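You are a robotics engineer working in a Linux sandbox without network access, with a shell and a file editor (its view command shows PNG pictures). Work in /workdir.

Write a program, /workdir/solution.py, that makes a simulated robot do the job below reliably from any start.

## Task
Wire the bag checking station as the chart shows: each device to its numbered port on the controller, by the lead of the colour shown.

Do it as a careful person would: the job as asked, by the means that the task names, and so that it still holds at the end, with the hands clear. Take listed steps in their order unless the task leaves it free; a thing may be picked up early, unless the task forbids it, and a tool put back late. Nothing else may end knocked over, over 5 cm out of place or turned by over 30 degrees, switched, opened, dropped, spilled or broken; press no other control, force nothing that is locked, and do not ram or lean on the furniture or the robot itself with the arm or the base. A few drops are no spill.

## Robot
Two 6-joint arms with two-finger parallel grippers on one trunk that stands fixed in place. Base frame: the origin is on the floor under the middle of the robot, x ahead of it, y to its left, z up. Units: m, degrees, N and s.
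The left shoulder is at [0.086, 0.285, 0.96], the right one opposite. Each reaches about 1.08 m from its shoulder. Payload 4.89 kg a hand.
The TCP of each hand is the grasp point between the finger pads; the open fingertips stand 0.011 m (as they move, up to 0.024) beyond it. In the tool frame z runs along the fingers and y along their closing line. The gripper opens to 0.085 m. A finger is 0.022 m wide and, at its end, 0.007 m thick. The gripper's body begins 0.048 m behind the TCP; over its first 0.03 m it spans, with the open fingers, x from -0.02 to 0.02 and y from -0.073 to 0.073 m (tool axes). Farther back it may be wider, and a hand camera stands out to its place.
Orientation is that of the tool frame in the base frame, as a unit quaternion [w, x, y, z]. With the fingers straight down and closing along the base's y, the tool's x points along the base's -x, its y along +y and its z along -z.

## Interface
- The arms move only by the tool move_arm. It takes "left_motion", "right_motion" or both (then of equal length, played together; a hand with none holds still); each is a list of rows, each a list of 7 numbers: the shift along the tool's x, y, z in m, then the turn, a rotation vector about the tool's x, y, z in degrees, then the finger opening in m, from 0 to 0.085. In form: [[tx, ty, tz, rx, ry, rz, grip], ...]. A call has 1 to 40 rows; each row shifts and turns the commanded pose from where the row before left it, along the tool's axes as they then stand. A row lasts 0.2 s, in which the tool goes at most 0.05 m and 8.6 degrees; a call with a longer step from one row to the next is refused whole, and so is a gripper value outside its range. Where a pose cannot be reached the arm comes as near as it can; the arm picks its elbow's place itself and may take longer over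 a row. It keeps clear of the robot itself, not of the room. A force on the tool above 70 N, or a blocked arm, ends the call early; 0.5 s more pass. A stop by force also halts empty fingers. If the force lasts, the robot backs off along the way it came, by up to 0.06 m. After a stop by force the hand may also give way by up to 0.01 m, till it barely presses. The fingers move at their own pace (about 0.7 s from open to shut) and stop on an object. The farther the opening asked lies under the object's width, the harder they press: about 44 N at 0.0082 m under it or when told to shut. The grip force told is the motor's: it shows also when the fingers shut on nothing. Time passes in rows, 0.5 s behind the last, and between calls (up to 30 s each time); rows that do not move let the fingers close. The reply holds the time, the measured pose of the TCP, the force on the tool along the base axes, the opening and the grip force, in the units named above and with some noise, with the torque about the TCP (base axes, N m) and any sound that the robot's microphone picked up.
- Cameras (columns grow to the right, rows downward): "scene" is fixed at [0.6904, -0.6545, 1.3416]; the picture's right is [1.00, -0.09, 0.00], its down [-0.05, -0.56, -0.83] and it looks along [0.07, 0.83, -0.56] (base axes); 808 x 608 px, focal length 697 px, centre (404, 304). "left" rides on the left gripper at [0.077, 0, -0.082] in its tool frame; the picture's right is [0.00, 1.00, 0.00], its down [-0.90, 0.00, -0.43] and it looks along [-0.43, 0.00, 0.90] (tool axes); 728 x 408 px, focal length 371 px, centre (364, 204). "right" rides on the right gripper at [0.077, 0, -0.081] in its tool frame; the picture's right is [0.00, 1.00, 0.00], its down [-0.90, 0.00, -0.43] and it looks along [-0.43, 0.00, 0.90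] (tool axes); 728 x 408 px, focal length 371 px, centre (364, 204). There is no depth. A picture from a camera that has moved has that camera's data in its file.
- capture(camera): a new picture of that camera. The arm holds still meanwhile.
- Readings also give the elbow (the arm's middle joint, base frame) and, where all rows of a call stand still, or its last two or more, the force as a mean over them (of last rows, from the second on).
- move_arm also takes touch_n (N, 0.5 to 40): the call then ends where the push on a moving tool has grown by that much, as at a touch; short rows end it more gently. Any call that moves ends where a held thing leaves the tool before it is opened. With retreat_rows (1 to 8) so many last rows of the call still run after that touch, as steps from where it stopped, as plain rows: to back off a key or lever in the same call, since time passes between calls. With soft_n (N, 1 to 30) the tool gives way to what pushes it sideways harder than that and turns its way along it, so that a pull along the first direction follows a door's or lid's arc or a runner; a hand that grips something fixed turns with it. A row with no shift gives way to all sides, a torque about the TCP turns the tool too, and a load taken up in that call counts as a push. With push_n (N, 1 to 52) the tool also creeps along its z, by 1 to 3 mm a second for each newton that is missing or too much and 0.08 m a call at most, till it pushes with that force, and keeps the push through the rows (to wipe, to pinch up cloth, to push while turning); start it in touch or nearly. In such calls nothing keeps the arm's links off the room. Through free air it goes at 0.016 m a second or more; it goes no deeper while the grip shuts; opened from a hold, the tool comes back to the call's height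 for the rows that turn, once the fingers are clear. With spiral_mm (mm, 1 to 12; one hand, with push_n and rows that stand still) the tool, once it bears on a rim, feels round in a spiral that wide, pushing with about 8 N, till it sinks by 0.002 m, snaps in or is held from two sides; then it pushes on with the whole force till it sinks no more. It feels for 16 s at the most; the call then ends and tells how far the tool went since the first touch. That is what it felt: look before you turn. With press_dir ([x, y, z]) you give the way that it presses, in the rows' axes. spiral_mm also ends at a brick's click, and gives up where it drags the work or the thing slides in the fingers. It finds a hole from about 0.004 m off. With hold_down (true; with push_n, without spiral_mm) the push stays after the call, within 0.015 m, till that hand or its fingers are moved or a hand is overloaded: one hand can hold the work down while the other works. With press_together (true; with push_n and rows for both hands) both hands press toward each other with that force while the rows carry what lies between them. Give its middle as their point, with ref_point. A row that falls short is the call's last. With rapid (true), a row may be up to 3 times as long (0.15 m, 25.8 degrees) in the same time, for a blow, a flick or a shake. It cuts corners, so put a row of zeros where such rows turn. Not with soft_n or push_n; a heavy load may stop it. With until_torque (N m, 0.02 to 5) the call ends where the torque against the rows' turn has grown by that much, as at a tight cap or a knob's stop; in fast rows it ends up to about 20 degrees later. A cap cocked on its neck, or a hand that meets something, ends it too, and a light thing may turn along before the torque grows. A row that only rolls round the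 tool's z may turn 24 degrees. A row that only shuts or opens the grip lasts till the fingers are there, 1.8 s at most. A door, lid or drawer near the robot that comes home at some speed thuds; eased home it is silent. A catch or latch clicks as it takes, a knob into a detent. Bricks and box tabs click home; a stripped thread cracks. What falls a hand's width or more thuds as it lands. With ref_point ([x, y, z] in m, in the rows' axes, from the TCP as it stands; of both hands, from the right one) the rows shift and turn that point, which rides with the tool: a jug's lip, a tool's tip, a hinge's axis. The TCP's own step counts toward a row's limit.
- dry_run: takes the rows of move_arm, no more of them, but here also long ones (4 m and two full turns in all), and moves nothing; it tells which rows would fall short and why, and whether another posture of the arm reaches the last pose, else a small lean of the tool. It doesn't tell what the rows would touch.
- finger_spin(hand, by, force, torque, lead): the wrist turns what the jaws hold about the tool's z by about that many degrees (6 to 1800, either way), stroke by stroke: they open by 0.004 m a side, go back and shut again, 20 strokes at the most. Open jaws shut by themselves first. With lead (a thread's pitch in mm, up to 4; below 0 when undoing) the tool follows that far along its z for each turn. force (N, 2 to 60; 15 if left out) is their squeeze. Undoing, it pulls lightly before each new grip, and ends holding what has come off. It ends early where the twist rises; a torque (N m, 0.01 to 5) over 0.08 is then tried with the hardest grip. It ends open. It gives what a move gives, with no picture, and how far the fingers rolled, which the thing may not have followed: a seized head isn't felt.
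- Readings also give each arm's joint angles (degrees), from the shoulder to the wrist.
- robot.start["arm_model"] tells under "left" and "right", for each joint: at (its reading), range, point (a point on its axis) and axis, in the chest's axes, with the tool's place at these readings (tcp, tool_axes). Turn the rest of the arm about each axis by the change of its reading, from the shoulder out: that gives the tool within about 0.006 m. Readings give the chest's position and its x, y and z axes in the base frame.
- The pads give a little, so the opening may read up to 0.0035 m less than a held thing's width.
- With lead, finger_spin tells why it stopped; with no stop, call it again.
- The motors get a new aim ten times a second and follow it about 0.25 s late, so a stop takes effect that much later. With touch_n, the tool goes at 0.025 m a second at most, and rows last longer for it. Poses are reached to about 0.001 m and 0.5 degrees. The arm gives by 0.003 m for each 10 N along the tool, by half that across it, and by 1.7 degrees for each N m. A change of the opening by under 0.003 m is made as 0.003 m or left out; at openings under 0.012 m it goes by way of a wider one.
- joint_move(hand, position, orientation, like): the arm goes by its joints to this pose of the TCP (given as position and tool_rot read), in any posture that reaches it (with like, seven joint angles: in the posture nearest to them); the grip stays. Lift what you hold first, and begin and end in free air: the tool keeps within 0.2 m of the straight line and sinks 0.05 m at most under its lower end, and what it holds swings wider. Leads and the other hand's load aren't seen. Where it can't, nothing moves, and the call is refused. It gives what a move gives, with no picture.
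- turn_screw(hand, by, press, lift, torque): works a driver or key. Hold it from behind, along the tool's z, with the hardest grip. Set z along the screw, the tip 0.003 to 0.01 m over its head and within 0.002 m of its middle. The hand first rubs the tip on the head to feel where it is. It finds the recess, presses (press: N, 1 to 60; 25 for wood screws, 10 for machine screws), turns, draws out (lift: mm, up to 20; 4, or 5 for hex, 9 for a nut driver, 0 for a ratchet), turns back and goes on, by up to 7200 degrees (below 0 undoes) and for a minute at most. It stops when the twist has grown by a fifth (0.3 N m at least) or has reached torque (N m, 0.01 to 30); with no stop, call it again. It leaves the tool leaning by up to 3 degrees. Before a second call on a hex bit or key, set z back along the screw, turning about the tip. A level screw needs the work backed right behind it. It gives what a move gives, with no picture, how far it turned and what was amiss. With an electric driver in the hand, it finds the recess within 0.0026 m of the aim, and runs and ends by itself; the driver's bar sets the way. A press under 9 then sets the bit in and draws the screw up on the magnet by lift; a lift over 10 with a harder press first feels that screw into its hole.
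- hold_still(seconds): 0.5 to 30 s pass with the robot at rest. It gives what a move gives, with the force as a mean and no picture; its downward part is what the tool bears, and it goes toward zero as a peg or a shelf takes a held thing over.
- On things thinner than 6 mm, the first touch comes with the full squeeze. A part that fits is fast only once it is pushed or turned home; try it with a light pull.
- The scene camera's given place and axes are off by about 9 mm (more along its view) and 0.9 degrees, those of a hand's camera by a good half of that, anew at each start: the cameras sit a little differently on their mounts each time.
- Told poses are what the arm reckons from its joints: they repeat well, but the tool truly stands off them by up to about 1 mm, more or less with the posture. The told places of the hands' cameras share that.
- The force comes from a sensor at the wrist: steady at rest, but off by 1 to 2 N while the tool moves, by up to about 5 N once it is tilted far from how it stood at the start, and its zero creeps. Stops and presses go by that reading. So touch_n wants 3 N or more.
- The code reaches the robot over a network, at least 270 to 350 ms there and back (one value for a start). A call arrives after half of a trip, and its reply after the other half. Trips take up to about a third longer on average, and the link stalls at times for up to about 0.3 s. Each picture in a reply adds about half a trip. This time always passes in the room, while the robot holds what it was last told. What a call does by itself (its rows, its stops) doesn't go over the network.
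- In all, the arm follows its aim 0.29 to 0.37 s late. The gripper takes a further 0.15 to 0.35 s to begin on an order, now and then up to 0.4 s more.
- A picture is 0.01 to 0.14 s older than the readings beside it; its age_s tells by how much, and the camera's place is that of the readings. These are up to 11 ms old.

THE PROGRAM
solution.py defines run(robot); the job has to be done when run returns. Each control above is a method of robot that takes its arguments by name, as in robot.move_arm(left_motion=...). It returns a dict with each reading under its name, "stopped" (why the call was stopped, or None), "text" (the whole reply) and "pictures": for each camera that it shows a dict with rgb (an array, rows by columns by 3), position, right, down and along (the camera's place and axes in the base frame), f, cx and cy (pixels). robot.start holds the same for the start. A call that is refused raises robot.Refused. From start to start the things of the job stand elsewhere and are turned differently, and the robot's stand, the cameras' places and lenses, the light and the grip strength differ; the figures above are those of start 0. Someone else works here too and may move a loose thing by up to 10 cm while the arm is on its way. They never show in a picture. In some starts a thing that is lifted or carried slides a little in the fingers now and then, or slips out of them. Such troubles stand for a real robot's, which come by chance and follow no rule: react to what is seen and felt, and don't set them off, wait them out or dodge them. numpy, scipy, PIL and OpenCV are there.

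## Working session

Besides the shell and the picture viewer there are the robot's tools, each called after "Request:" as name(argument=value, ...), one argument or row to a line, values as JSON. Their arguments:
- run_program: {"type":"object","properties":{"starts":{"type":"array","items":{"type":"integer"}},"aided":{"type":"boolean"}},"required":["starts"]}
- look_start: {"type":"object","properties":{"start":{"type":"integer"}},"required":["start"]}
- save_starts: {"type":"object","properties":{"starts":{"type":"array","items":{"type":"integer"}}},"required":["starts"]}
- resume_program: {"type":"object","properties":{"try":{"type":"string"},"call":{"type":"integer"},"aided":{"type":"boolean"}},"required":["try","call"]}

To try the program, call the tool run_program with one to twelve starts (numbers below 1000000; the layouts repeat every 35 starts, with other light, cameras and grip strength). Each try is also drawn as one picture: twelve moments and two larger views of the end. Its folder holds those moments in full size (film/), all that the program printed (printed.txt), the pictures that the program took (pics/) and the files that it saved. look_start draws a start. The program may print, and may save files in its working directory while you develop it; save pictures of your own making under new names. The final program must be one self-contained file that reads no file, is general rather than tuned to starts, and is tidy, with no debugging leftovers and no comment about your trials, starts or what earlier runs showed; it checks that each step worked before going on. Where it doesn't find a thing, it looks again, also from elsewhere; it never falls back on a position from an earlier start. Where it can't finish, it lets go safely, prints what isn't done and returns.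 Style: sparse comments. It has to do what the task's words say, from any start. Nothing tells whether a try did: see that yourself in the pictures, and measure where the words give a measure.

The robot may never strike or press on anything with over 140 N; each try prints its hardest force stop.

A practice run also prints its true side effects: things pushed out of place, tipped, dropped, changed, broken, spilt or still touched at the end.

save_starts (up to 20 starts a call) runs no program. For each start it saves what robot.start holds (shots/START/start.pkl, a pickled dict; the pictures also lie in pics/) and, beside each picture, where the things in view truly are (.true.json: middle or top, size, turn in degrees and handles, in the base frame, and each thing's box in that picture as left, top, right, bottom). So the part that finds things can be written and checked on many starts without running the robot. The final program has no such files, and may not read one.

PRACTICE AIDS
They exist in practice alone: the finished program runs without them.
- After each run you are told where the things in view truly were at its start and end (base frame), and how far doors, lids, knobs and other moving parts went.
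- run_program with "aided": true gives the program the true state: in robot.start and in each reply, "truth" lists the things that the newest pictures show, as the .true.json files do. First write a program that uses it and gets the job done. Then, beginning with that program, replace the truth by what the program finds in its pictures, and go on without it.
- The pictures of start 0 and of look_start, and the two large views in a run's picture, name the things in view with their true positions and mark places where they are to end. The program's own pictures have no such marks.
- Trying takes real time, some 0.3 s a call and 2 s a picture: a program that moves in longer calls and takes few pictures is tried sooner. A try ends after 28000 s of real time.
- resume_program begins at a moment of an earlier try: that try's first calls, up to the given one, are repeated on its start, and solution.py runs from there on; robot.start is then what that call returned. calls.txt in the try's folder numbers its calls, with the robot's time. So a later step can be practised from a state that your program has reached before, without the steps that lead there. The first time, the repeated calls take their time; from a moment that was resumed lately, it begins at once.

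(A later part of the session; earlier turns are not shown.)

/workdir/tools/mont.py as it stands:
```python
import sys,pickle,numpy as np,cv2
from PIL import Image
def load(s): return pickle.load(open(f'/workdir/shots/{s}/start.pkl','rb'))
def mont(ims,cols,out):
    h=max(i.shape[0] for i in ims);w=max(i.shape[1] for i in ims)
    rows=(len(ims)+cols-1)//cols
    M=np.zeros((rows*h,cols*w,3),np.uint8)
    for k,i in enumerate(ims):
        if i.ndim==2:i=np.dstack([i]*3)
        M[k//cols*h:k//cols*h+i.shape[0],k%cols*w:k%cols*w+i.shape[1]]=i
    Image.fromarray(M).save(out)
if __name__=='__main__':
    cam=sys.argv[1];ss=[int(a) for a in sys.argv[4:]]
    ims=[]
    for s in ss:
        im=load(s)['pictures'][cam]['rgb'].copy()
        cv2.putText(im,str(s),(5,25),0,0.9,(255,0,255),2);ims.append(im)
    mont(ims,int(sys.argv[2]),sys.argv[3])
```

View /workdir/view/a.png

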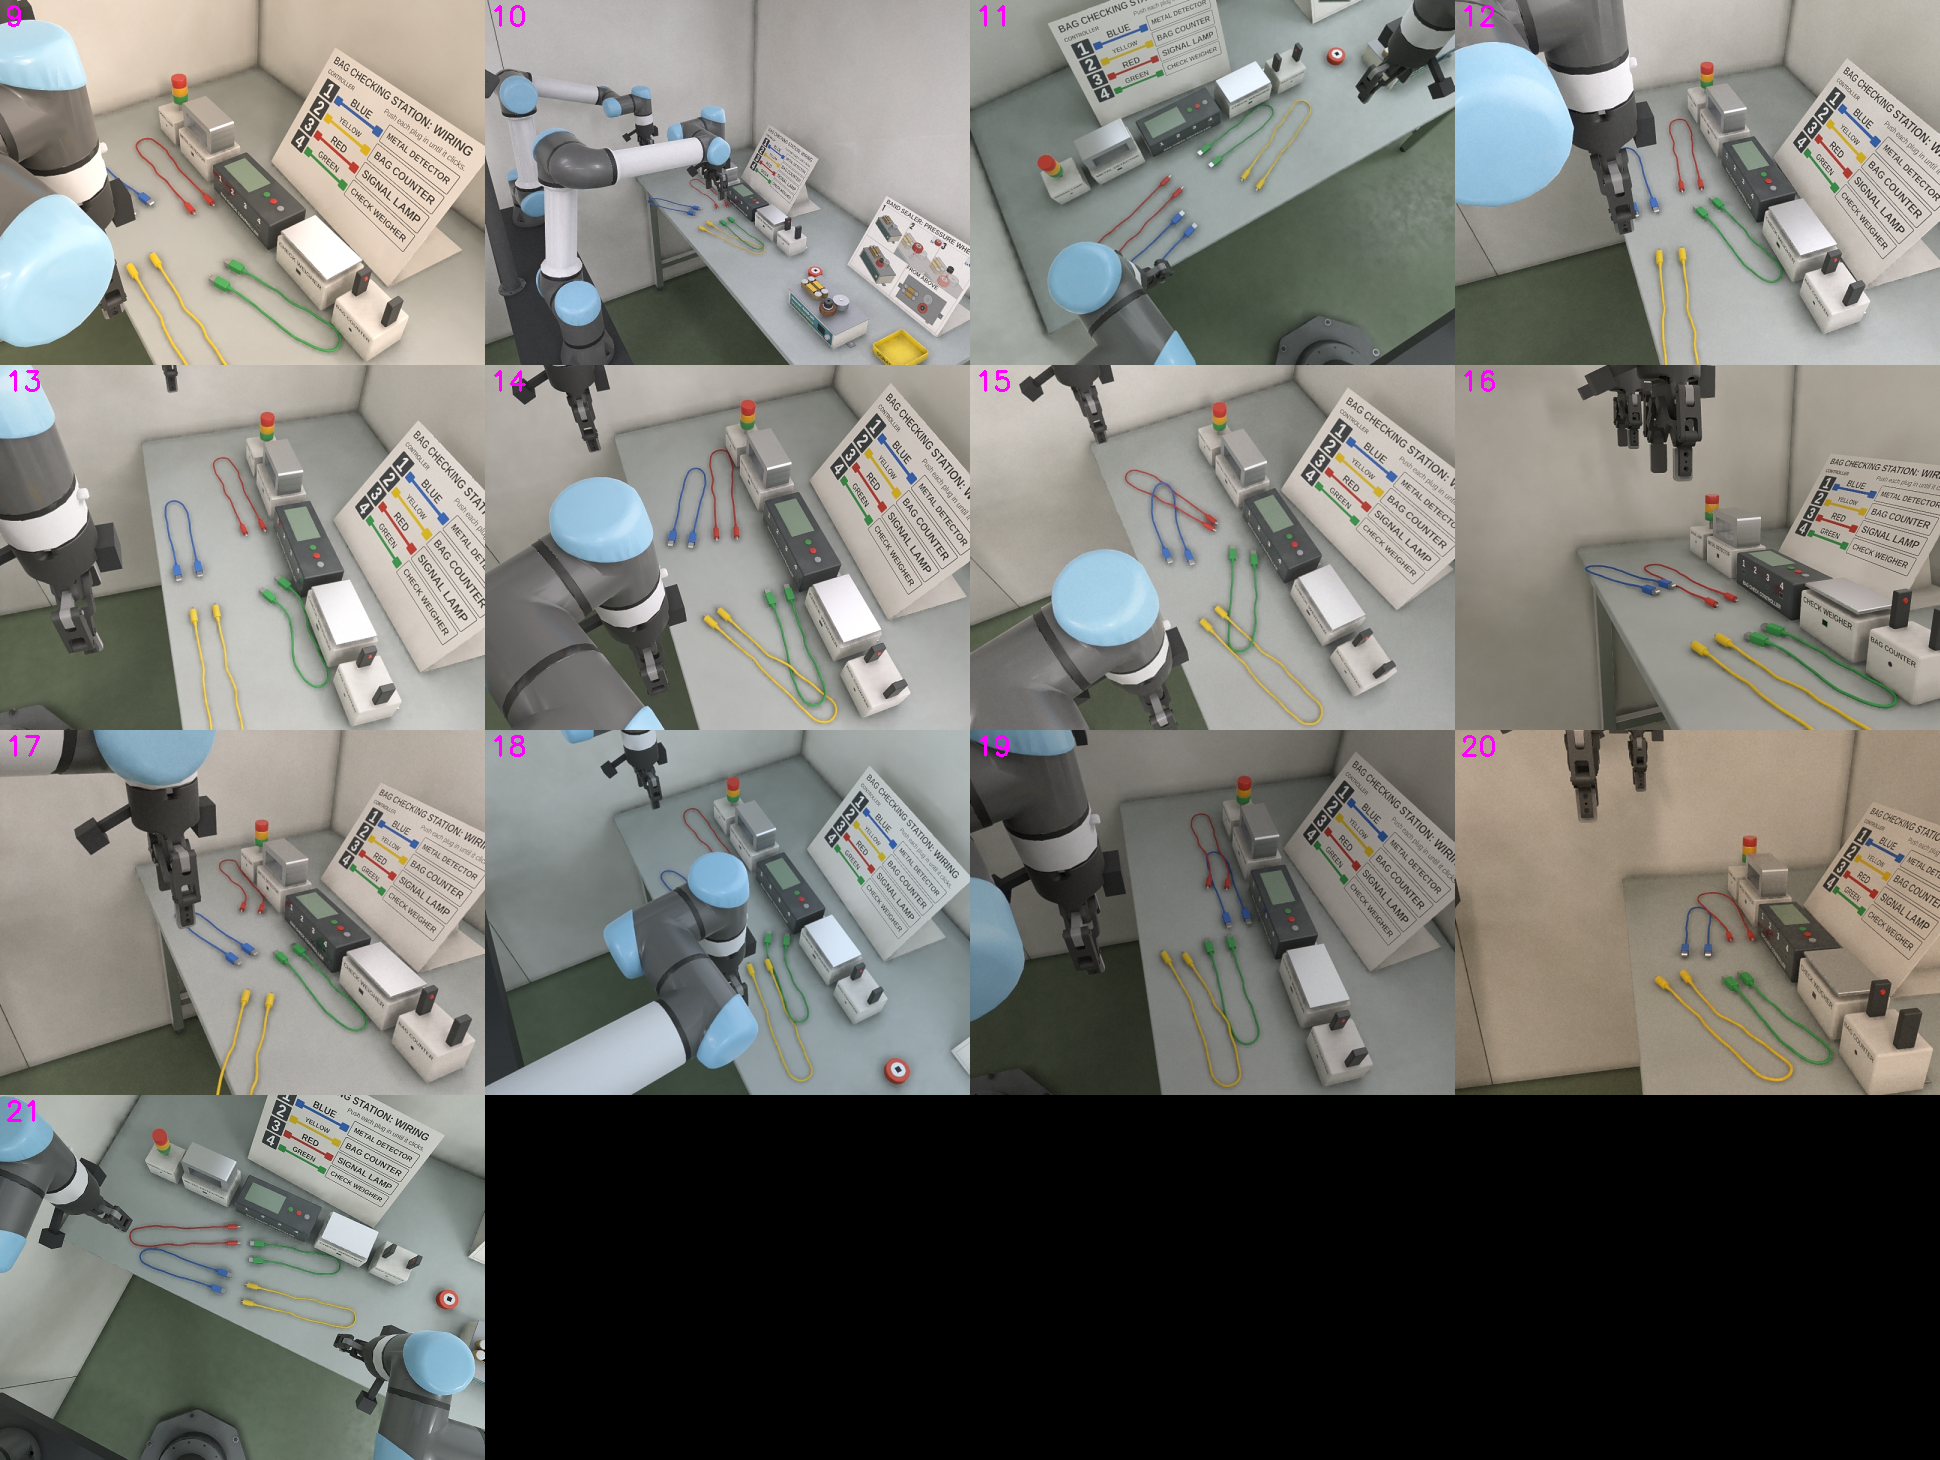

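View /workdir/view/b.png

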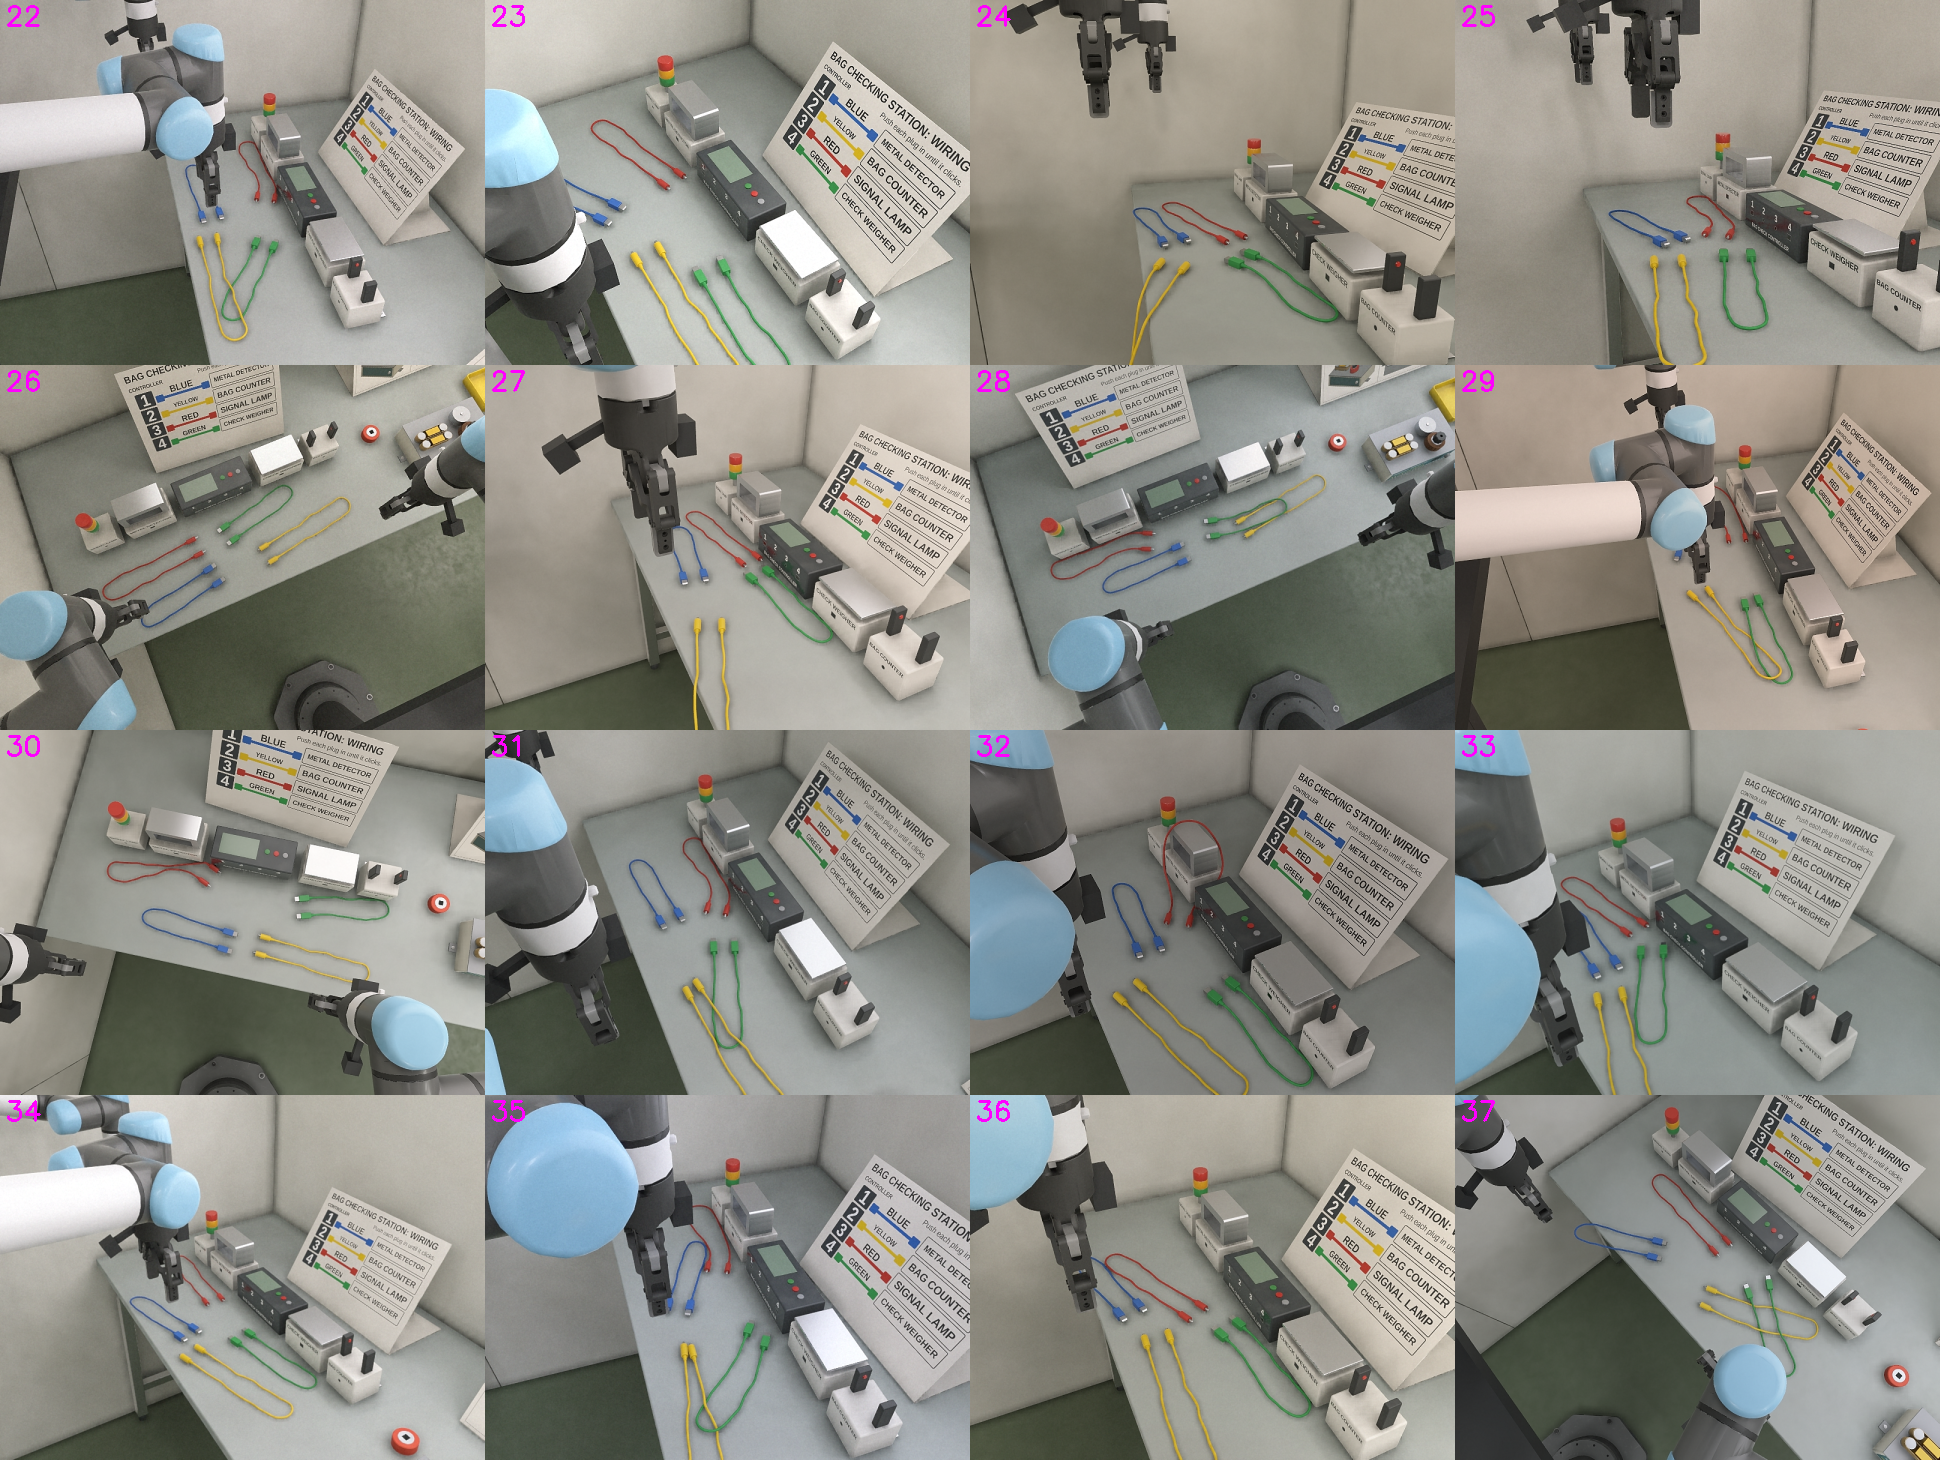

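```bash
cd /workdir; cat > tools/st.py <<'E'
import json,pickle,numpy as np
for s in range(35):
    seen={}
    for c in ('scene','left','right'):
        for t in json.load(open(f'shots/{s}/pics/000_{c}.true.json'))['things']:
            seen[(t['name'],tuple(t['centre']))]=t
    d=pickle.load(open(f'shots/{s}/start.pkl','rb'))
    out=[]
    for (n,c),t in sorted(seen.items()):
        if 'plug' in n: out.append(f"{n[0]}({c[0]:.2f},{c[1]:.2f},{c[2]:.3f},{t['yaw']:.0f}{'' if t['tilt']==90 else ',t%d'%t['tilt']})")
        elif 'lead' not in n: out.append(n)
    print(s,' '.join(out))
    print('    ',d['left_position'],d['right_position'],d['chest position'],d['pictures']['left']['f'],d['pictures']['right']['f'],d['pictures']['left']['rgb'].shape,d['pictures']['scene']['f'])
E
python3 tools/st.py
```

```text
0 b(0.68,0.15,0.747,154) b(0.72,0.13,0.747,154) g(0.82,0.03,0.747,-38) g(0.84,-0.01,0.747,-34) r(0.80,0.25,0.747,155) r(0.84,0.23,0.747,155) y(0.68,0.02,0.747,-11) y(0.70,0.01,0.747,-3)
     [0.654, 0.3986, 1.0177] [0.5278, -0.1874, 1.0165] [-0.0001, -0.0001, 0.9598] 371.1 371.1 (408, 728, 3) 696.9
1 b(0.63,0.20,0.747,-167) b(0.68,0.21,0.747,-167) g(0.81,0.06,0.747,16) g(0.85,0.07,0.747,16) r(0.76,0.13,0.747,-157) r(0.80,0.15,0.747,-157) y(0.66,0.10,0.747,-5) y(0.71,0.09,0.747,-5)
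     [0.6192, 0.338, 1.026] [0.527, -0.1903, 1.101] [0.0001, 0.0002, 0.9599] 371.1 371.1 (408, 728, 3) 799.7
2 b(0.66,0.28,0.747,-147) b(0.70,0.30,0.747,-147) g(0.78,0.03,0.747,-25) g(0.84,0.01,0.747,-36,t89) r(0.80,0.18,0.747,178) r(0.84,0.18,0.747,178) y(0.67,0.08,0.747,21) y(0.71,0.10,0.747,25)
     [0.5551, 0.3577, 1.1141] [0.5398, -0.1499, 1.0882] [0.0001, -0.0002, 0.9599] 371.1 371.1 (408, 728, 3) 789.2
3 b(0.63,0.20,0.747,-161) b(0.68,0.22,0.747,-161) g(0.81,0.12,0.747,30) g(0.85,0.15,0.747,30) r(0.80,0.24,0.747,-145) r(0.84,0.27,0.747,-145) y(0.66,0.03,0.747,-1) y(0.71,0.03,0.747,-1)
     [0.5901, 0.4542, 1.0967] [0.5513, -0.1019, 1.0658] [0.0, 0.0, 0.9599] 371.1 371.1 (408, 728, 3) 767.8
4 b(0.67,0.17,0.747,175) b(0.71,0.17,0.747,175) g(0.78,-0.00,0.747,5) g(0.83,0.00,0.747,5) r(0.78,0.13,0.747,172) r(0.82,0.12,0.747,172) y(0.63,0.04,0.747,154) y(0.68,0.01,0.747,-33)
     [0.5243, 0.3589, 1.0598] [0.5354, -0.1676, 1.1137] [0.0001, -0.0, 0.96] 371.1 371.1 (408, 728, 3) 685.9
5 b(0.69,0.17,0.747,-178) b(0.74,0.17,0.747,-178) g(0.82,0.04,0.747,-21) g(0.86,0.03,0.747,-21) r(0.80,0.13,0.747,-177) r(0.84,0.13,0.747,-177) y(0.65,0.02,0.747,2) y(0.70,0.03,0.747,2)
     [0.6666, 0.3441, 1.0548] [0.5491, -0.1123, 1.1092] [0.0001, 0.0001, 0.96] 371.1 371.1 (408, 728, 3) 835.2
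6 b(0.70,0.18,0.747,154) b(0.74,0.16,0.747,154) g(0.82,-0.04,0.747,6) g(0.86,-0.04,0.747,6) r(0.83,0.20,0.747,144) r(0.87,0.17,0.747,145) y(0.66,0.07,0.747,-33) y(0.70,0.05,0.747,-32)
     [0.6739, 0.3171, 1.0627] [0.5302, -0.182, 1.1038] [-0.0, -0.0, 0.96] 371.1 371.1 (408, 728, 3) 731.9
7 b(0.69,0.19,0.747,-141) b(0.73,0.22,0.747,-141) g(0.75,-0.03,0.747,14) g(0.80,-0.02,0.747,14) r(0.78,0.25,0.747,-173) r(0.83,0.26,0.747,-173) y(0.66,0.01,0.747,-11) y(0.70,-0.00,0.747,-11)
     [0.6286, 0.4659, 1.0373] [0.5442, -0.1334, 1.1096] [0.0001, -0.0, 0.9601] 371.1 371.1 (408, 728, 3) 708.0
8 b(0.67,0.10,0.747,150) b(0.71,0.07,0.747,150) g(0.79,-0.06,0.747,27) g(0.83,-0.04,0.747,27) new wheel r(0.77,0.20,0.747,154) r(0.81,0.18,0.747,154) y(0.68,0.00,0.747,-30) y(0.72,-0.02,0.747,-30)
     [0.656, 0.4237, 1.0995] [0.6563, -0.2371, 1.0511] [-0.0001, -0.0001, 0.9599] 371.1 371.1 (408, 728, 3) 776.4
9 b(0.69,0.25,0.747,-166) b(0.74,0.27,0.747,-166) g(0.76,-0.02,0.747,24) g(0.81,-0.00,0.747,24) r(0.81,0.19,0.747,-178) r(0.86,0.19,0.747,-178) y(0.64,0.09,0.747,1) y(0.69,0.09,0.747,1)
     [0.5692, 0.3071, 1.0726] [0.5459, -0.1262, 1.0248] [-0.0001, -0.0, 0.9601] 371.1 371.1 (408, 728, 3) 810.8
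10 b(0.69,0.19,0.747,-145) b(0.72,0.22,0.747,-145) g(0.77,0.05,0.747,3) g(0.81,0.05,0.747,4) r(0.81,0.18,0.747,165) r(0.86,0.17,0.747,165) y(0.68,0.06,0.747,23) y(0.72,0.08,0.747,15)
     [0.5572, 0.3296, 1.0081] [0.5968, -0.2158, 1.0917] [0.0001, -0.0, 0.9599] 371.1 371.1 (408, 728, 3) 835.2
11 b(0.65,0.23,0.747,-164) b(0.70,0.24,0.747,-164) g(0.79,0.07,0.747,11) g(0.83,0.08,0.747,11) r(0.76,0.21,0.747,-163) r(0.81,0.22,0.747,-163) y(0.67,0.00,0.747,26) y(0.71,0.02,0.747,26)
     [0.5419, 0.3723, 1.0146] [0.6346, -0.2098, 1.098] [0.0002, -0.0001, 0.96] 371.1 371.1 (408, 728, 3) 623.6
12 b(0.63,0.13,0.747,179) b(0.68,0.13,0.747,179) g(0.78,0.07,0.747,18) g(0.82,0.08,0.747,18) r(0.76,0.17,0.747,169) r(0.81,0.16,0.747,169) y(0.65,-0.02,0.747,-12) y(0.70,-0.03,0.747,-12)
     [0.4855, 0.3568, 1.0462] [0.5775, -0.1708, 1.087] [-0.0, -0.0001, 0.9601] 371.1 371.1 (408, 728, 3) 692.2
13 b(0.64,0.13,0.747,-180) b(0.68,0.13,0.747,-180) g(0.82,0.02,0.747,31) g(0.86,0.04,0.747,31) r(0.81,0.22,0.747,-175) r(0.86,0.23,0.747,-175) y(0.65,0.01,0.747,-1) y(0.70,0.01,0.747,-1)
     [0.6926, 0.405, 1.0648] [0.5312, -0.1798, 1.0997] [0.0, -0.0001, 0.9601] 371.1 371.1 (408, 728, 3) 730.3
14 b(0.66,0.33,0.747,155) b(0.70,0.31,0.747,155) g(0.82,0.10,0.747,-2) g(0.86,0.10,0.747,-7) r(0.76,0.31,0.747,164) r(0.81,0.30,0.747,164) y(0.68,0.09,0.747,28) y(0.71,0.10,0.747,25)
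     [0.5525, 0.3917, 1.0533] [0.5588, -0.0484, 1.0274] [-0.0001, -0.0001, 0.9599] 371.1 371.1 (408, 728, 3) 731.6
15 b(0.66,0.19,0.747,179) b(0.71,0.16,0.747,176) g(0.81,0.12,0.747,-27) g(0.85,0.09,0.747,-24) r(0.79,0.22,0.747,-150) r(0.81,0.24,0.747,-159) y(0.68,-0.02,0.747,18) y(0.72,-0.00,0.747,19,t89)
     [0.6031, 0.3187, 1.076] [0.534, -0.1706, 1.0345] [-0.0, 0.0, 0.96] 371.1 371.1 (408, 728, 3) 687.7
16 b(0.69,0.23,0.747,-153) b(0.73,0.26,0.747,-153) g(0.79,-0.05,0.747,26) g(0.83,-0.03,0.747,26) r(0.78,0.12,0.747,-168) r(0.83,0.13,0.747,-168) y(0.69,-0.04,0.747,13) y(0.73,-0.03,0.747,13)
     [0.6789, 0.3314, 1.0451] [0.6238, -0.1006, 1.0353] [-0.0001, -0.0001, 0.9599] 371.1 371.1 (408, 728, 3) 775.0
17 b(0.71,0.12,0.747,-161) b(0.75,0.14,0.747,-161) g(0.81,0.08,0.747,9) g(0.86,0.09,0.747,9) r(0.81,0.30,0.747,146) r(0.85,0.28,0.747,146) y(0.69,0.00,0.747,-35) y(0.73,-0.02,0.747,-35)
     [0.5918, 0.3473, 1.0465] [0.5516, -0.0986, 1.0704] [-0.0001, 0.0, 0.9599] 371.1 371.1 (408, 728, 3) 709.4
18 b(0.70,0.12,0.747,-166) b(0.74,0.13,0.747,-166) g(0.82,0.02,0.747,-35) g(0.86,-0.01,0.747,-35) r(0.80,0.28,0.747,163) r(0.85,0.27,0.747,163) y(0.73,-0.05,0.747,-9) y(0.78,-0.05,0.747,-9)
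     [0.6535, 0.3647, 1.0317] [0.5796, -0.2091, 1.0871] [0.0, 0.0001, 0.9599] 371.1 371.1 (408, 728, 3) 835.2
19 b(0.81,0.18,0.747,-179) b(0.85,0.18,0.747,-179) g(0.75,0.11,0.747,2) g(0.80,0.11,0.747,-1) r(0.79,0.31,0.747,161) r(0.84,0.29,0.747,161) y(0.65,0.10,0.747,17) y(0.69,0.09,0.747,19)
     [0.5126, 0.4222, 1.0111] [0.555, -0.08, 1.1121] [-0.0002, 0.0, 0.9598] 371.1 371.1 (408, 728, 3) 704.8
20 b(0.71,0.15,0.747,168) b(0.76,0.14,0.747,168) g(0.77,0.01,0.747,16) g(0.81,0.02,0.747,13) r(0.82,0.20,0.747,176) r(0.86,0.19,0.747,176) y(0.65,0.04,0.747,25) y(0.69,0.05,0.747,14)
     [0.6415, 0.3317, 1.0635] [0.5524, -0.0938, 1.096] [-0.0001, -0.0001, 0.9599] 371.1 371.1 (408, 728, 3) 768.9
21 b(0.66,0.16,0.747,-174) b(0.70,0.17,0.747,-174) g(0.78,0.10,0.747,22) g(0.82,0.12,0.747,22) new wheel r(0.79,0.18,0.747,-153) r(0.84,0.21,0.747,-153) y(0.66,0.07,0.747,12) y(0.71,0.08,0.747,12)
     [0.6449, 0.3757, 1.0965] [0.6337, -0.1931, 1.0117] [0.0, 0.0, 0.9599] 371.1 371.1 (408, 728, 3) 616.9
22 b(0.66,0.14,0.747,-177) b(0.70,0.14,0.747,-177) g(0.77,0.01,0.747,-33) g(0.81,-0.02,0.747,-35) r(0.82,0.18,0.747,157) r(0.86,0.16,0.747,157) y(0.63,0.04,0.747,0) y(0.68,0.04,0.747,-5)
     [0.5763, 0.3941, 1.0525] [0.6327, -0.1205, 1.0538] [0.0001, -0.0, 0.9599] 371.1 371.1 (408, 728, 3) 835.2
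23 b(0.65,0.25,0.747,-150) b(0.69,0.27,0.747,-150) g(0.76,0.02,0.747,-2) g(0.81,0.02,0.747,-7) r(0.80,0.28,0.747,-164) r(0.85,0.29,0.747,-164) y(0.68,0.12,0.747,3) y(0.72,0.12,0.747,0)
     [0.5194, 0.398, 1.0919] [0.5414, -0.1485, 1.0338] [0.0001, 0.0, 0.9599] 371.1 371.1 (408, 728, 3) 800.5
24 b(0.65,0.18,0.747,-171) b(0.69,0.19,0.747,-161) g(0.77,0.05,0.747,35) g(0.81,0.08,0.747,35) r(0.77,0.16,0.747,-157) r(0.82,0.17,0.747,-157) y(0.63,0.07,0.747,157) y(0.67,0.05,0.747,-33)
     [0.6646, 0.4339, 1.0499] [0.55, -0.1104, 1.0685] [-0.0001, -0.0, 0.96] 371.1 371.1 (408, 728, 3) 735.7
25 b(0.68,0.17,0.747,-164) b(0.73,0.18,0.747,-164) g(0.77,0.07,0.747,-21) g(0.82,0.05,0.747,-21) r(0.79,0.19,0.747,145) r(0.83,0.16,0.747,145) y(0.65,0.08,0.747,-13) y(0.69,0.07,0.747,-13)
     [0.5749, 0.31, 1.0496] [0.591, -0.1494, 1.0299] [-0.0, -0.0001, 0.9599] 371.1 371.1 (408, 728, 3) 818.8
26 b(0.67,0.21,0.747,-170) b(0.71,0.21,0.747,-170) g(0.76,0.11,0.747,13) g(0.81,0.12,0.747,13) r(0.76,0.23,0.747,-175) r(0.81,0.23,0.747,-175) y(0.66,0.03,0.747,9) y(0.71,0.04,0.747,9)
     [0.6311, 0.4048, 1.0714] [0.6183, -0.2243, 1.0518] [-0.0001, -0.0001, 0.96] 371.1 371.1 (408, 728, 3) 582.1
27 b(0.67,0.17,0.747,170) b(0.72,0.17,0.747,170) g(0.81,0.11,0.747,10) g(0.86,0.12,0.747,10) r(0.82,0.18,0.747,-171) r(0.86,0.18,0.747,-171) y(0.65,0.01,0.747,-23) y(0.69,-0.00,0.747,-23)
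     [0.6675, 0.3854, 1.0676] [0.541, -0.1463, 1.0861] [0.0001, -0.0002, 0.9601] 371.1 371.1 (408, 728, 3) 705.0
28 b(0.74,0.17,0.747,-179) b(0.79,0.18,0.747,-179) g(0.78,0.06,0.747,-14) g(0.82,0.05,0.747,-14) r(0.82,0.26,0.747,155) r(0.86,0.24,0.747,155) y(0.74,-0.04,0.747,9) y(0.79,-0.03,0.747,9)
     [0.5616, 0.3136, 1.0924] [0.57, -0.2017, 1.1152] [0.0, -0.0, 0.9601] 371.1 371.1 (408, 728, 3) 597.2
29 b(0.67,0.20,0.747,156) b(0.71,0.19,0.747,156) g(0.79,-0.01,0.747,-7,t89) g(0.83,-0.01,0.747,2) r(0.82,0.24,0.747,171) r(0.87,0.23,0.747,171) y(0.68,0.04,0.747,26) y(0.72,0.05,0.747,13)
     [0.679, 0.36, 1.0165] [0.6479, -0.1285, 1.0176] [-0.0001, -0.0, 0.9598] 371.1 371.1 (408, 728, 3) 835.2
30 b(0.66,0.14,0.747,174) b(0.71,0.13,0.747,174) g(0.80,-0.06,0.747,17) g(0.84,-0.05,0.747,17) r(0.83,0.23,0.747,156) r(0.87,0.21,0.747,157) y(0.67,0.04,0.747,-4) y(0.71,0.03,0.747,-4)
     [0.5648, 0.4194, 1.0632] [0.5923, -0.1225, 1.0341] [0.0001, 0.0, 0.9601] 371.1 371.1 (408, 728, 3) 620.0
31 b(0.68,0.16,0.747,-176) b(0.73,0.17,0.747,-176) g(0.77,0.04,0.747,-22) g(0.81,0.02,0.747,-22) r(0.80,0.16,0.747,144) r(0.84,0.13,0.747,144) y(0.67,-0.04,0.747,4) y(0.70,-0.04,0.747,8,t89)
     [0.5283, 0.3798, 1.0163] [0.5263, -0.1937, 1.0813] [0.0001, -0.0001, 0.96] 371.1 371.1 (408, 728, 3) 698.4
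32 b(0.72,0.21,0.747,175) b(0.77,0.20,0.747,175) g(0.81,0.02,0.747,16) g(0.85,0.04,0.747,16) r(0.82,0.27,0.748,146,t94) r(0.86,0.24,0.747,145) y(0.64,0.10,0.747,17) y(0.69,0.12,0.747,17)
     [0.5468, 0.3911, 1.0786] [0.5534, -0.088, 1.0559] [0.0, -0.0001, 0.9601] 371.1 371.1 (408, 728, 3) 791.7
33 b(0.70,0.16,0.747,176) b(0.75,0.16,0.747,176) g(0.81,0.16,0.747,-32) g(0.85,0.13,0.747,-32) r(0.82,0.24,0.747,-171) r(0.86,0.24,0.747,-171) y(0.67,0.09,0.747,-18) y(0.72,0.07,0.747,-18)
     [0.5434, 0.3107, 1.0223] [0.5313, -0.1787, 1.0476] [-0.0, 0.0001, 0.96] 371.1 371.1 (408, 728, 3) 772.5
34 b(0.66,0.12,0.747,-165) b(0.71,0.14,0.747,-165) g(0.77,0.03,0.747,12) g(0.82,0.04,0.747,12) r(0.79,0.23,0.747,177) r(0.84,0.23,0.747,177) y(0.64,0.04,0.747,18) y(0.68,0.05,0.747,18)
     [0.6571, 0.4133, 1.0182] [0.5515, -0.1003, 1.0655] [-0.0001, -0.0001, 0.9598] 371.1 371.1 (408, 728, 3) 835.2
```

```bash
cd /workdir; mkdir -p dev; cat > dev/base.py <<'E'
import numpy as np, cv2, pickle
from scipy.spatial.transform import Rotation as Rot

def qmat(q): return Rot.from_quat([q[1], q[2], q[3], q[0]]).as_matrix()
def tool(yaw, tilt):
    base = np.array([[-1., 0, 0], [0, 1, 0], [0, 0, -1]])
    return Rot.from_euler('z', yaw, degrees=True).as_matrix() @ Rot.from_euler('y', -tilt, degrees=True).as_matrix() @ base

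class Bot:
    def __init__(s, robot):
        s.r = robot; s.last = robot.start; s.grip = {'left': .085, 'right': .085}; s.log = []
    def pose(s, h):
        return np.array(s.last[h + '_position']), qmat(s.last[h + '_tool_rot'])
    def rows(s, h, way, grip, step=.04, turn=7.5):
        p, R = s.pose(h); out = []
        for p1, R1 in way:
            p1 = np.array(p1, float)
            rv = Rot.from_matrix(R.T @ R1).as_rotvec()
            n = max(1, int(np.ceil(max(np.linalg.norm(p1 - p) / step, np.degrees(np.linalg.norm(rv)) / turn))))
            d = (p1 - p) / n; dR = Rot.from_rotvec(rv / n).as_matrix()
            for i in range(n):
                out.append([*map(float, R.T @ d), *map(float, np.degrees(rv / n)), grip]); R = R @ dR
            p = p1
        return out
    def go(s, h, way, grip=None, step=.04, **kw):
        if grip is not None: s.grip[h] = grip
        rows = s.rows(h, way, s.grip[h], step)
        for i in range(0, len(rows), 40):
            s.last = s.r.move_arm(**{h + '_motion': rows[i:i + 40]}, **kw)
        p, R = s.pose(h)
        print('go', h, 'err mm', np.round((p - way[-1][0]) * 1e3, 1), 'deg', np.round(np.degrees(Rot.from_matrix(R.T @ way[-1][1]).as_rotvec()), 2), s.last['stopped'], 't', s.last['t'], list(s.last['pictures']))
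        return s.last
    def snap(s, cam, tag=''):
        r = s.r.capture(camera=cam)
        s.log.append(dict(tag=tag, cam=cam, reply=r))
        return r
    def save(s): pickle.dump(s.log, open('log.pkl', 'wb'))
E
cat > dev/e1.py <<'E'
def run(robot):
    b = Bot(robot)
    r = b.go('right', [([.70, -.05, 1.0], tool(0, 0))])
    print(r['text'])
    r = b.snap('right'); print(r.keys(), r['text'])
    b.go('left', [([.62, .5, 1.05], tool(0, 0))])
    b.go('right', [([.74, .12, .95], tool(0, 20))]); b.snap('right')
    for y in (.20, .12, -.02, -.15):
        b.go('right', [([.82, y, .83], tool(0, 25))]); b.snap('right')
    b.go('right', [([.78, -.08, .9], tool(53, 20))])
    b.go('right', [([.83, .01, .80], tool(53, 20))]); b.snap('right')
    b.go('right', [([.83, .01, .88], tool(53, 20)), ([.76, .13, .88], tool(-20, 20)), ([.74, .15, .80], tool(-20,25))]); b.snap('right')
    b.go('right', [([.74, .15, .88], tool(0, 20)), ([.70, .13, .88], tool(65, 20)), ([.715, .16, .80], tool(65,25))]); b.snap('right')
    b.go('right', [([.715, .16, .88], tool(65, 20)), ([.80, .24, .88], tool(50, 20)), ([.83, .26, .80], tool(50,25))]); b.snap('right')
    b.go('right', [([.80, .24, .9], tool(50, 20)), ([.65, -.2, 1.0], tool(0, 0))])
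    for y in (.48, .36):
        b.go('left', [([.80, y, .95], tool(0, 25)), ([.82, y, .83], tool(0, 25))]); b.snap('left'); b.snap('scene')
    b.go('left', [([.78, .3, .95], tool(-90, 20)), ([.70, -.01, .90], tool(-95, 25)), ([.69, -.01, .80], tool(-95, 25))]); b.snap('left'); b.snap('scene')
    b.go('left', [([.69, -.01, .88], tool(-95, 25)), ([.80, .0, .88], tool(-60, 25))]); b.snap('left')
    b.save()
E
cat dev/base.py dev/e1.py > solution.py
```

```text
(no output)
```

Request:
run_program(
  starts=[0],
  aided=true,
)

```text
start 0: the program ran to its end; ended at 58 s after 34 calls; force stops 0; side effects: none; picture: runs/004_start0/film.png
truly, at the start (base frame, m): blue lead middle [0.76, 0.264, 0.743]; blue plug middle [0.68, 0.153, 0.747], turned 154.0 degrees; blue plug middle [0.723, 0.132, 0.747], turned 154.0 degrees; yellow lead middle [0.667, -0.148, 0.743]; yellow plug middle [0.681, 0.017, 0.747], turned -11.0 degrees; yellow plug middle [0.696, 0.01, 0.747], turned -3.0 degrees; red lead middle [0.846, 0.398, 0.743]; red plug middle [0.8, 0.25, 0.747], turned 155.0 degrees; red plug middle [0.843, 0.23, 0.747], turned 155.0 degrees; green lead middle [0.743, -0.09, 0.744]; green plug middle [0.823, 0.031, 0.747], turned -38.0 degrees; green plug middle [0.842, -0.011, 0.747], turned -34.0 degrees
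truly, at the end (base frame, m): blue lead middle [0.76, 0.264, 0.743]; blue plug middle [0.68, 0.153, 0.747], turned 154.0 degrees; blue plug middle [0.723, 0.132, 0.747], turned 154.0 degrees; yellow lead middle [0.667, -0.148, 0.743]; yellow plug middle [0.681, 0.017, 0.747], turned -11.0 degrees; yellow plug middle [0.696, 0.01, 0.747], turned -3.0 degrees; red lead middle [0.846, 0.398, 0.743]; red plug middle [0.8, 0.25, 0.747], turned 155.0 degrees; red plug middle [0.843, 0.23, 0.747], turned 155.0 degrees; green lead middle [0.743, -0.09, 0.744]; green plug middle [0.823, 0.031, 0.747], turned -38.0 degrees; green plug middle [0.842, -0.011, 0.747], turned -34.0 degrees; wiring chart middle [1.127, -0.007, 0.873], turned -86.0 degrees; new wheel middle [0.905, -0.415, 0.752], turned -90.0 degrees
go right err mm [ 0.   0.3 -0.2] deg [-0.11 -0.11  0.  ] None t 2.2 []
t: 2.2
left_position: [0.6541, 0.3988, 1.0177]
left_tool_rot: [0.0, 0.0, 1.0, 0.0]
left_wrist_force: [-0.7, -0.5, -0.5]
left_ft_torque: [0.1, -0.15, -0.02]
left_gripper_width: 0.0853
left_gripper_force: 0.1
left_joint angles: [-11.0, 14.1, 0.0, 92.5, 106.7, 90.0, -11.0]
left_elbow: [0.163, 0.4331, 1.3721]
right_position: [0.7, -0.0497, 0.9998]
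right_tool_rot: [-0.001, 0.0, 1.0, -0.001]
right_wrist_force: [0.0, -0.1, -0.6]
right_ft_torque: [0.02, -0.01, 0.0]
right_gripper_width: 0.0853
right_gripper_force: 0.0
right_joint angles: [19.6, 34.6, 0.0, 65.3, 99.8, 90.0, 19.6]
right_elbow: [0.2852, -0.3323, 1.31]
right joints allow a turn about the tool's z of: [150.0, -190.0]
chest position: [-0.0001, 0.0, 0.9598]
chest axes: [[1.0, 0.0001, 0.0], [-0.0001, 1.0, 0.0], [0.0, 0.0, 1.0]]
dict_keys(['stopped', 'text', 'taken', 'truth', 'pictures']) taken
go left err mm [-0.5  0.   0.3] deg [-0.23  0.11  0.  ] None t 4.5 []
go right err mm [-0.2 -0.3  0.1] deg [-0.25  0.04 -0.07] None t 6.5 []
go right err mm [0.  0.6 0.9] deg [ 0.22 -0.04 -0.05] None t 9.2 []
go right err mm [0.6 0.1 0.4] deg [ 0.14 -0.04  0.09] None t 11.4 []
go right err mm [-0.5 -0.6  0.1] deg [0.16 0.07 0.2 ] None t 13.9 []
go right err mm [-0.5  0.   0.2] deg [-0.22  0.07  0.05] None t 16.4 []
go right err mm [ 0.2  0.1 -0.2] deg [-0.03  0.35 -0.28] None t 19.7 []
go right err mm [-0.4 -0.3 -0.4] deg [ 0.18 -0.49 -0.01] None t 21.5 []
go right err mm [-0.2 -0.3  0. ] deg [ 0.19  0.29 -0.22] None t 26.4 []
go right err mm [-0.1  0.6 -0.3] deg [ 0.21 -0.53  0.22] None t 31.0 []
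go right err mm [-8.3 -7.  18.7] deg [-0.18 -0.61 -0.08] None t 34.7 []
go right err mm [ 0.4 -0.7 -0.8] deg [ 0.    0.11 -0.11] None t 39.6 []
go left err mm [ 0.5 -0.4  0.1] deg [-0.09  0.07  0.14] None t 42.6 []
go left err mm [-0.3  0.  -0.3] deg [-0.09  0.07  0.14] None t 46.7 []
go left err mm [-1.8  0.1 -1. ] deg [-0.09 -0.15 -0.13] None t 53.9 []
go left err mm [ 0.7 -0.2 -0.2] deg [ 0.03  0.04 -0.12] None t 57.7 []
```

```bash
cd /workdir; ls runs/004_start0 runs/004_start0/pics; cat runs/004_start0/calls.txt | cut -c1-200 | head -8; cat > tools/mp.py <<'E'
import sys;sys.path.insert(0,'/workdir/tools')
from mont import *
import glob,os
# usage: mp.py out cols scale files...
ims=[]
for f in sys.argv[4:]:
    im=np.array(Image.open(f).convert('RGB'));s=float(sys.argv[3])
    if s!=1: im=cv2.resize(im,None,fx=s,fy=s,interpolation=cv2.INTER_AREA if s<1 else cv2.INTER_CUBIC)
    cv2.putText(im,os.path.basename(f)[:-4],(5,18),0,0.6,(255,0,255),2);ims.append(im)
mont(ims,int(sys.argv[2]),sys.argv[1])
E
python3 tools/mp.py view/a.png 2 1 $(ls runs/004_start0/pics/*right.png | tail -n +2 | head -6);python3 tools/mp.py view/b.png 2 1 $(ls runs/004_start0/pics/*right.png | tail -n 4) $(ls runs/004_start0/pics/*left.png | tail -n 4)
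```

```text
runs/004_start0:
calls.txt
film
film.png
log.pkl
pics
printed.txt
solution.py

runs/004_start0/pics:
000_left.json
000_left.png
000_right.json
000_right.png
000_scene.json
000_scene.png
002_right.json
002_right.png
006_right.json
006_right.png
008_right.json
008_right.png
010_right.json
010_right.png
013_right.json
013_right.png
015_right.json
015_right.png
019_right.json
019_right.png
022_right.json
022_right.png
024_right.json
024_right.png
027_right.json
027_right.png
031_left.json
031_left.png
032_scene.json
032_scene.png
034_left.json
034_left.png
035_scene.json
035_scene.png
038_left.json
038_left.png
039_scene.json
039_scene.png
041_left.json
041_left.png
1 2.2 s move_arm
2 2.6 s capture
3 4.5 s move_arm
4 6.5 s move_arm
5 7.0 s capture
6 9.2 s move_arm
7 9.6 s capture
8 11.4 s move_arm
```

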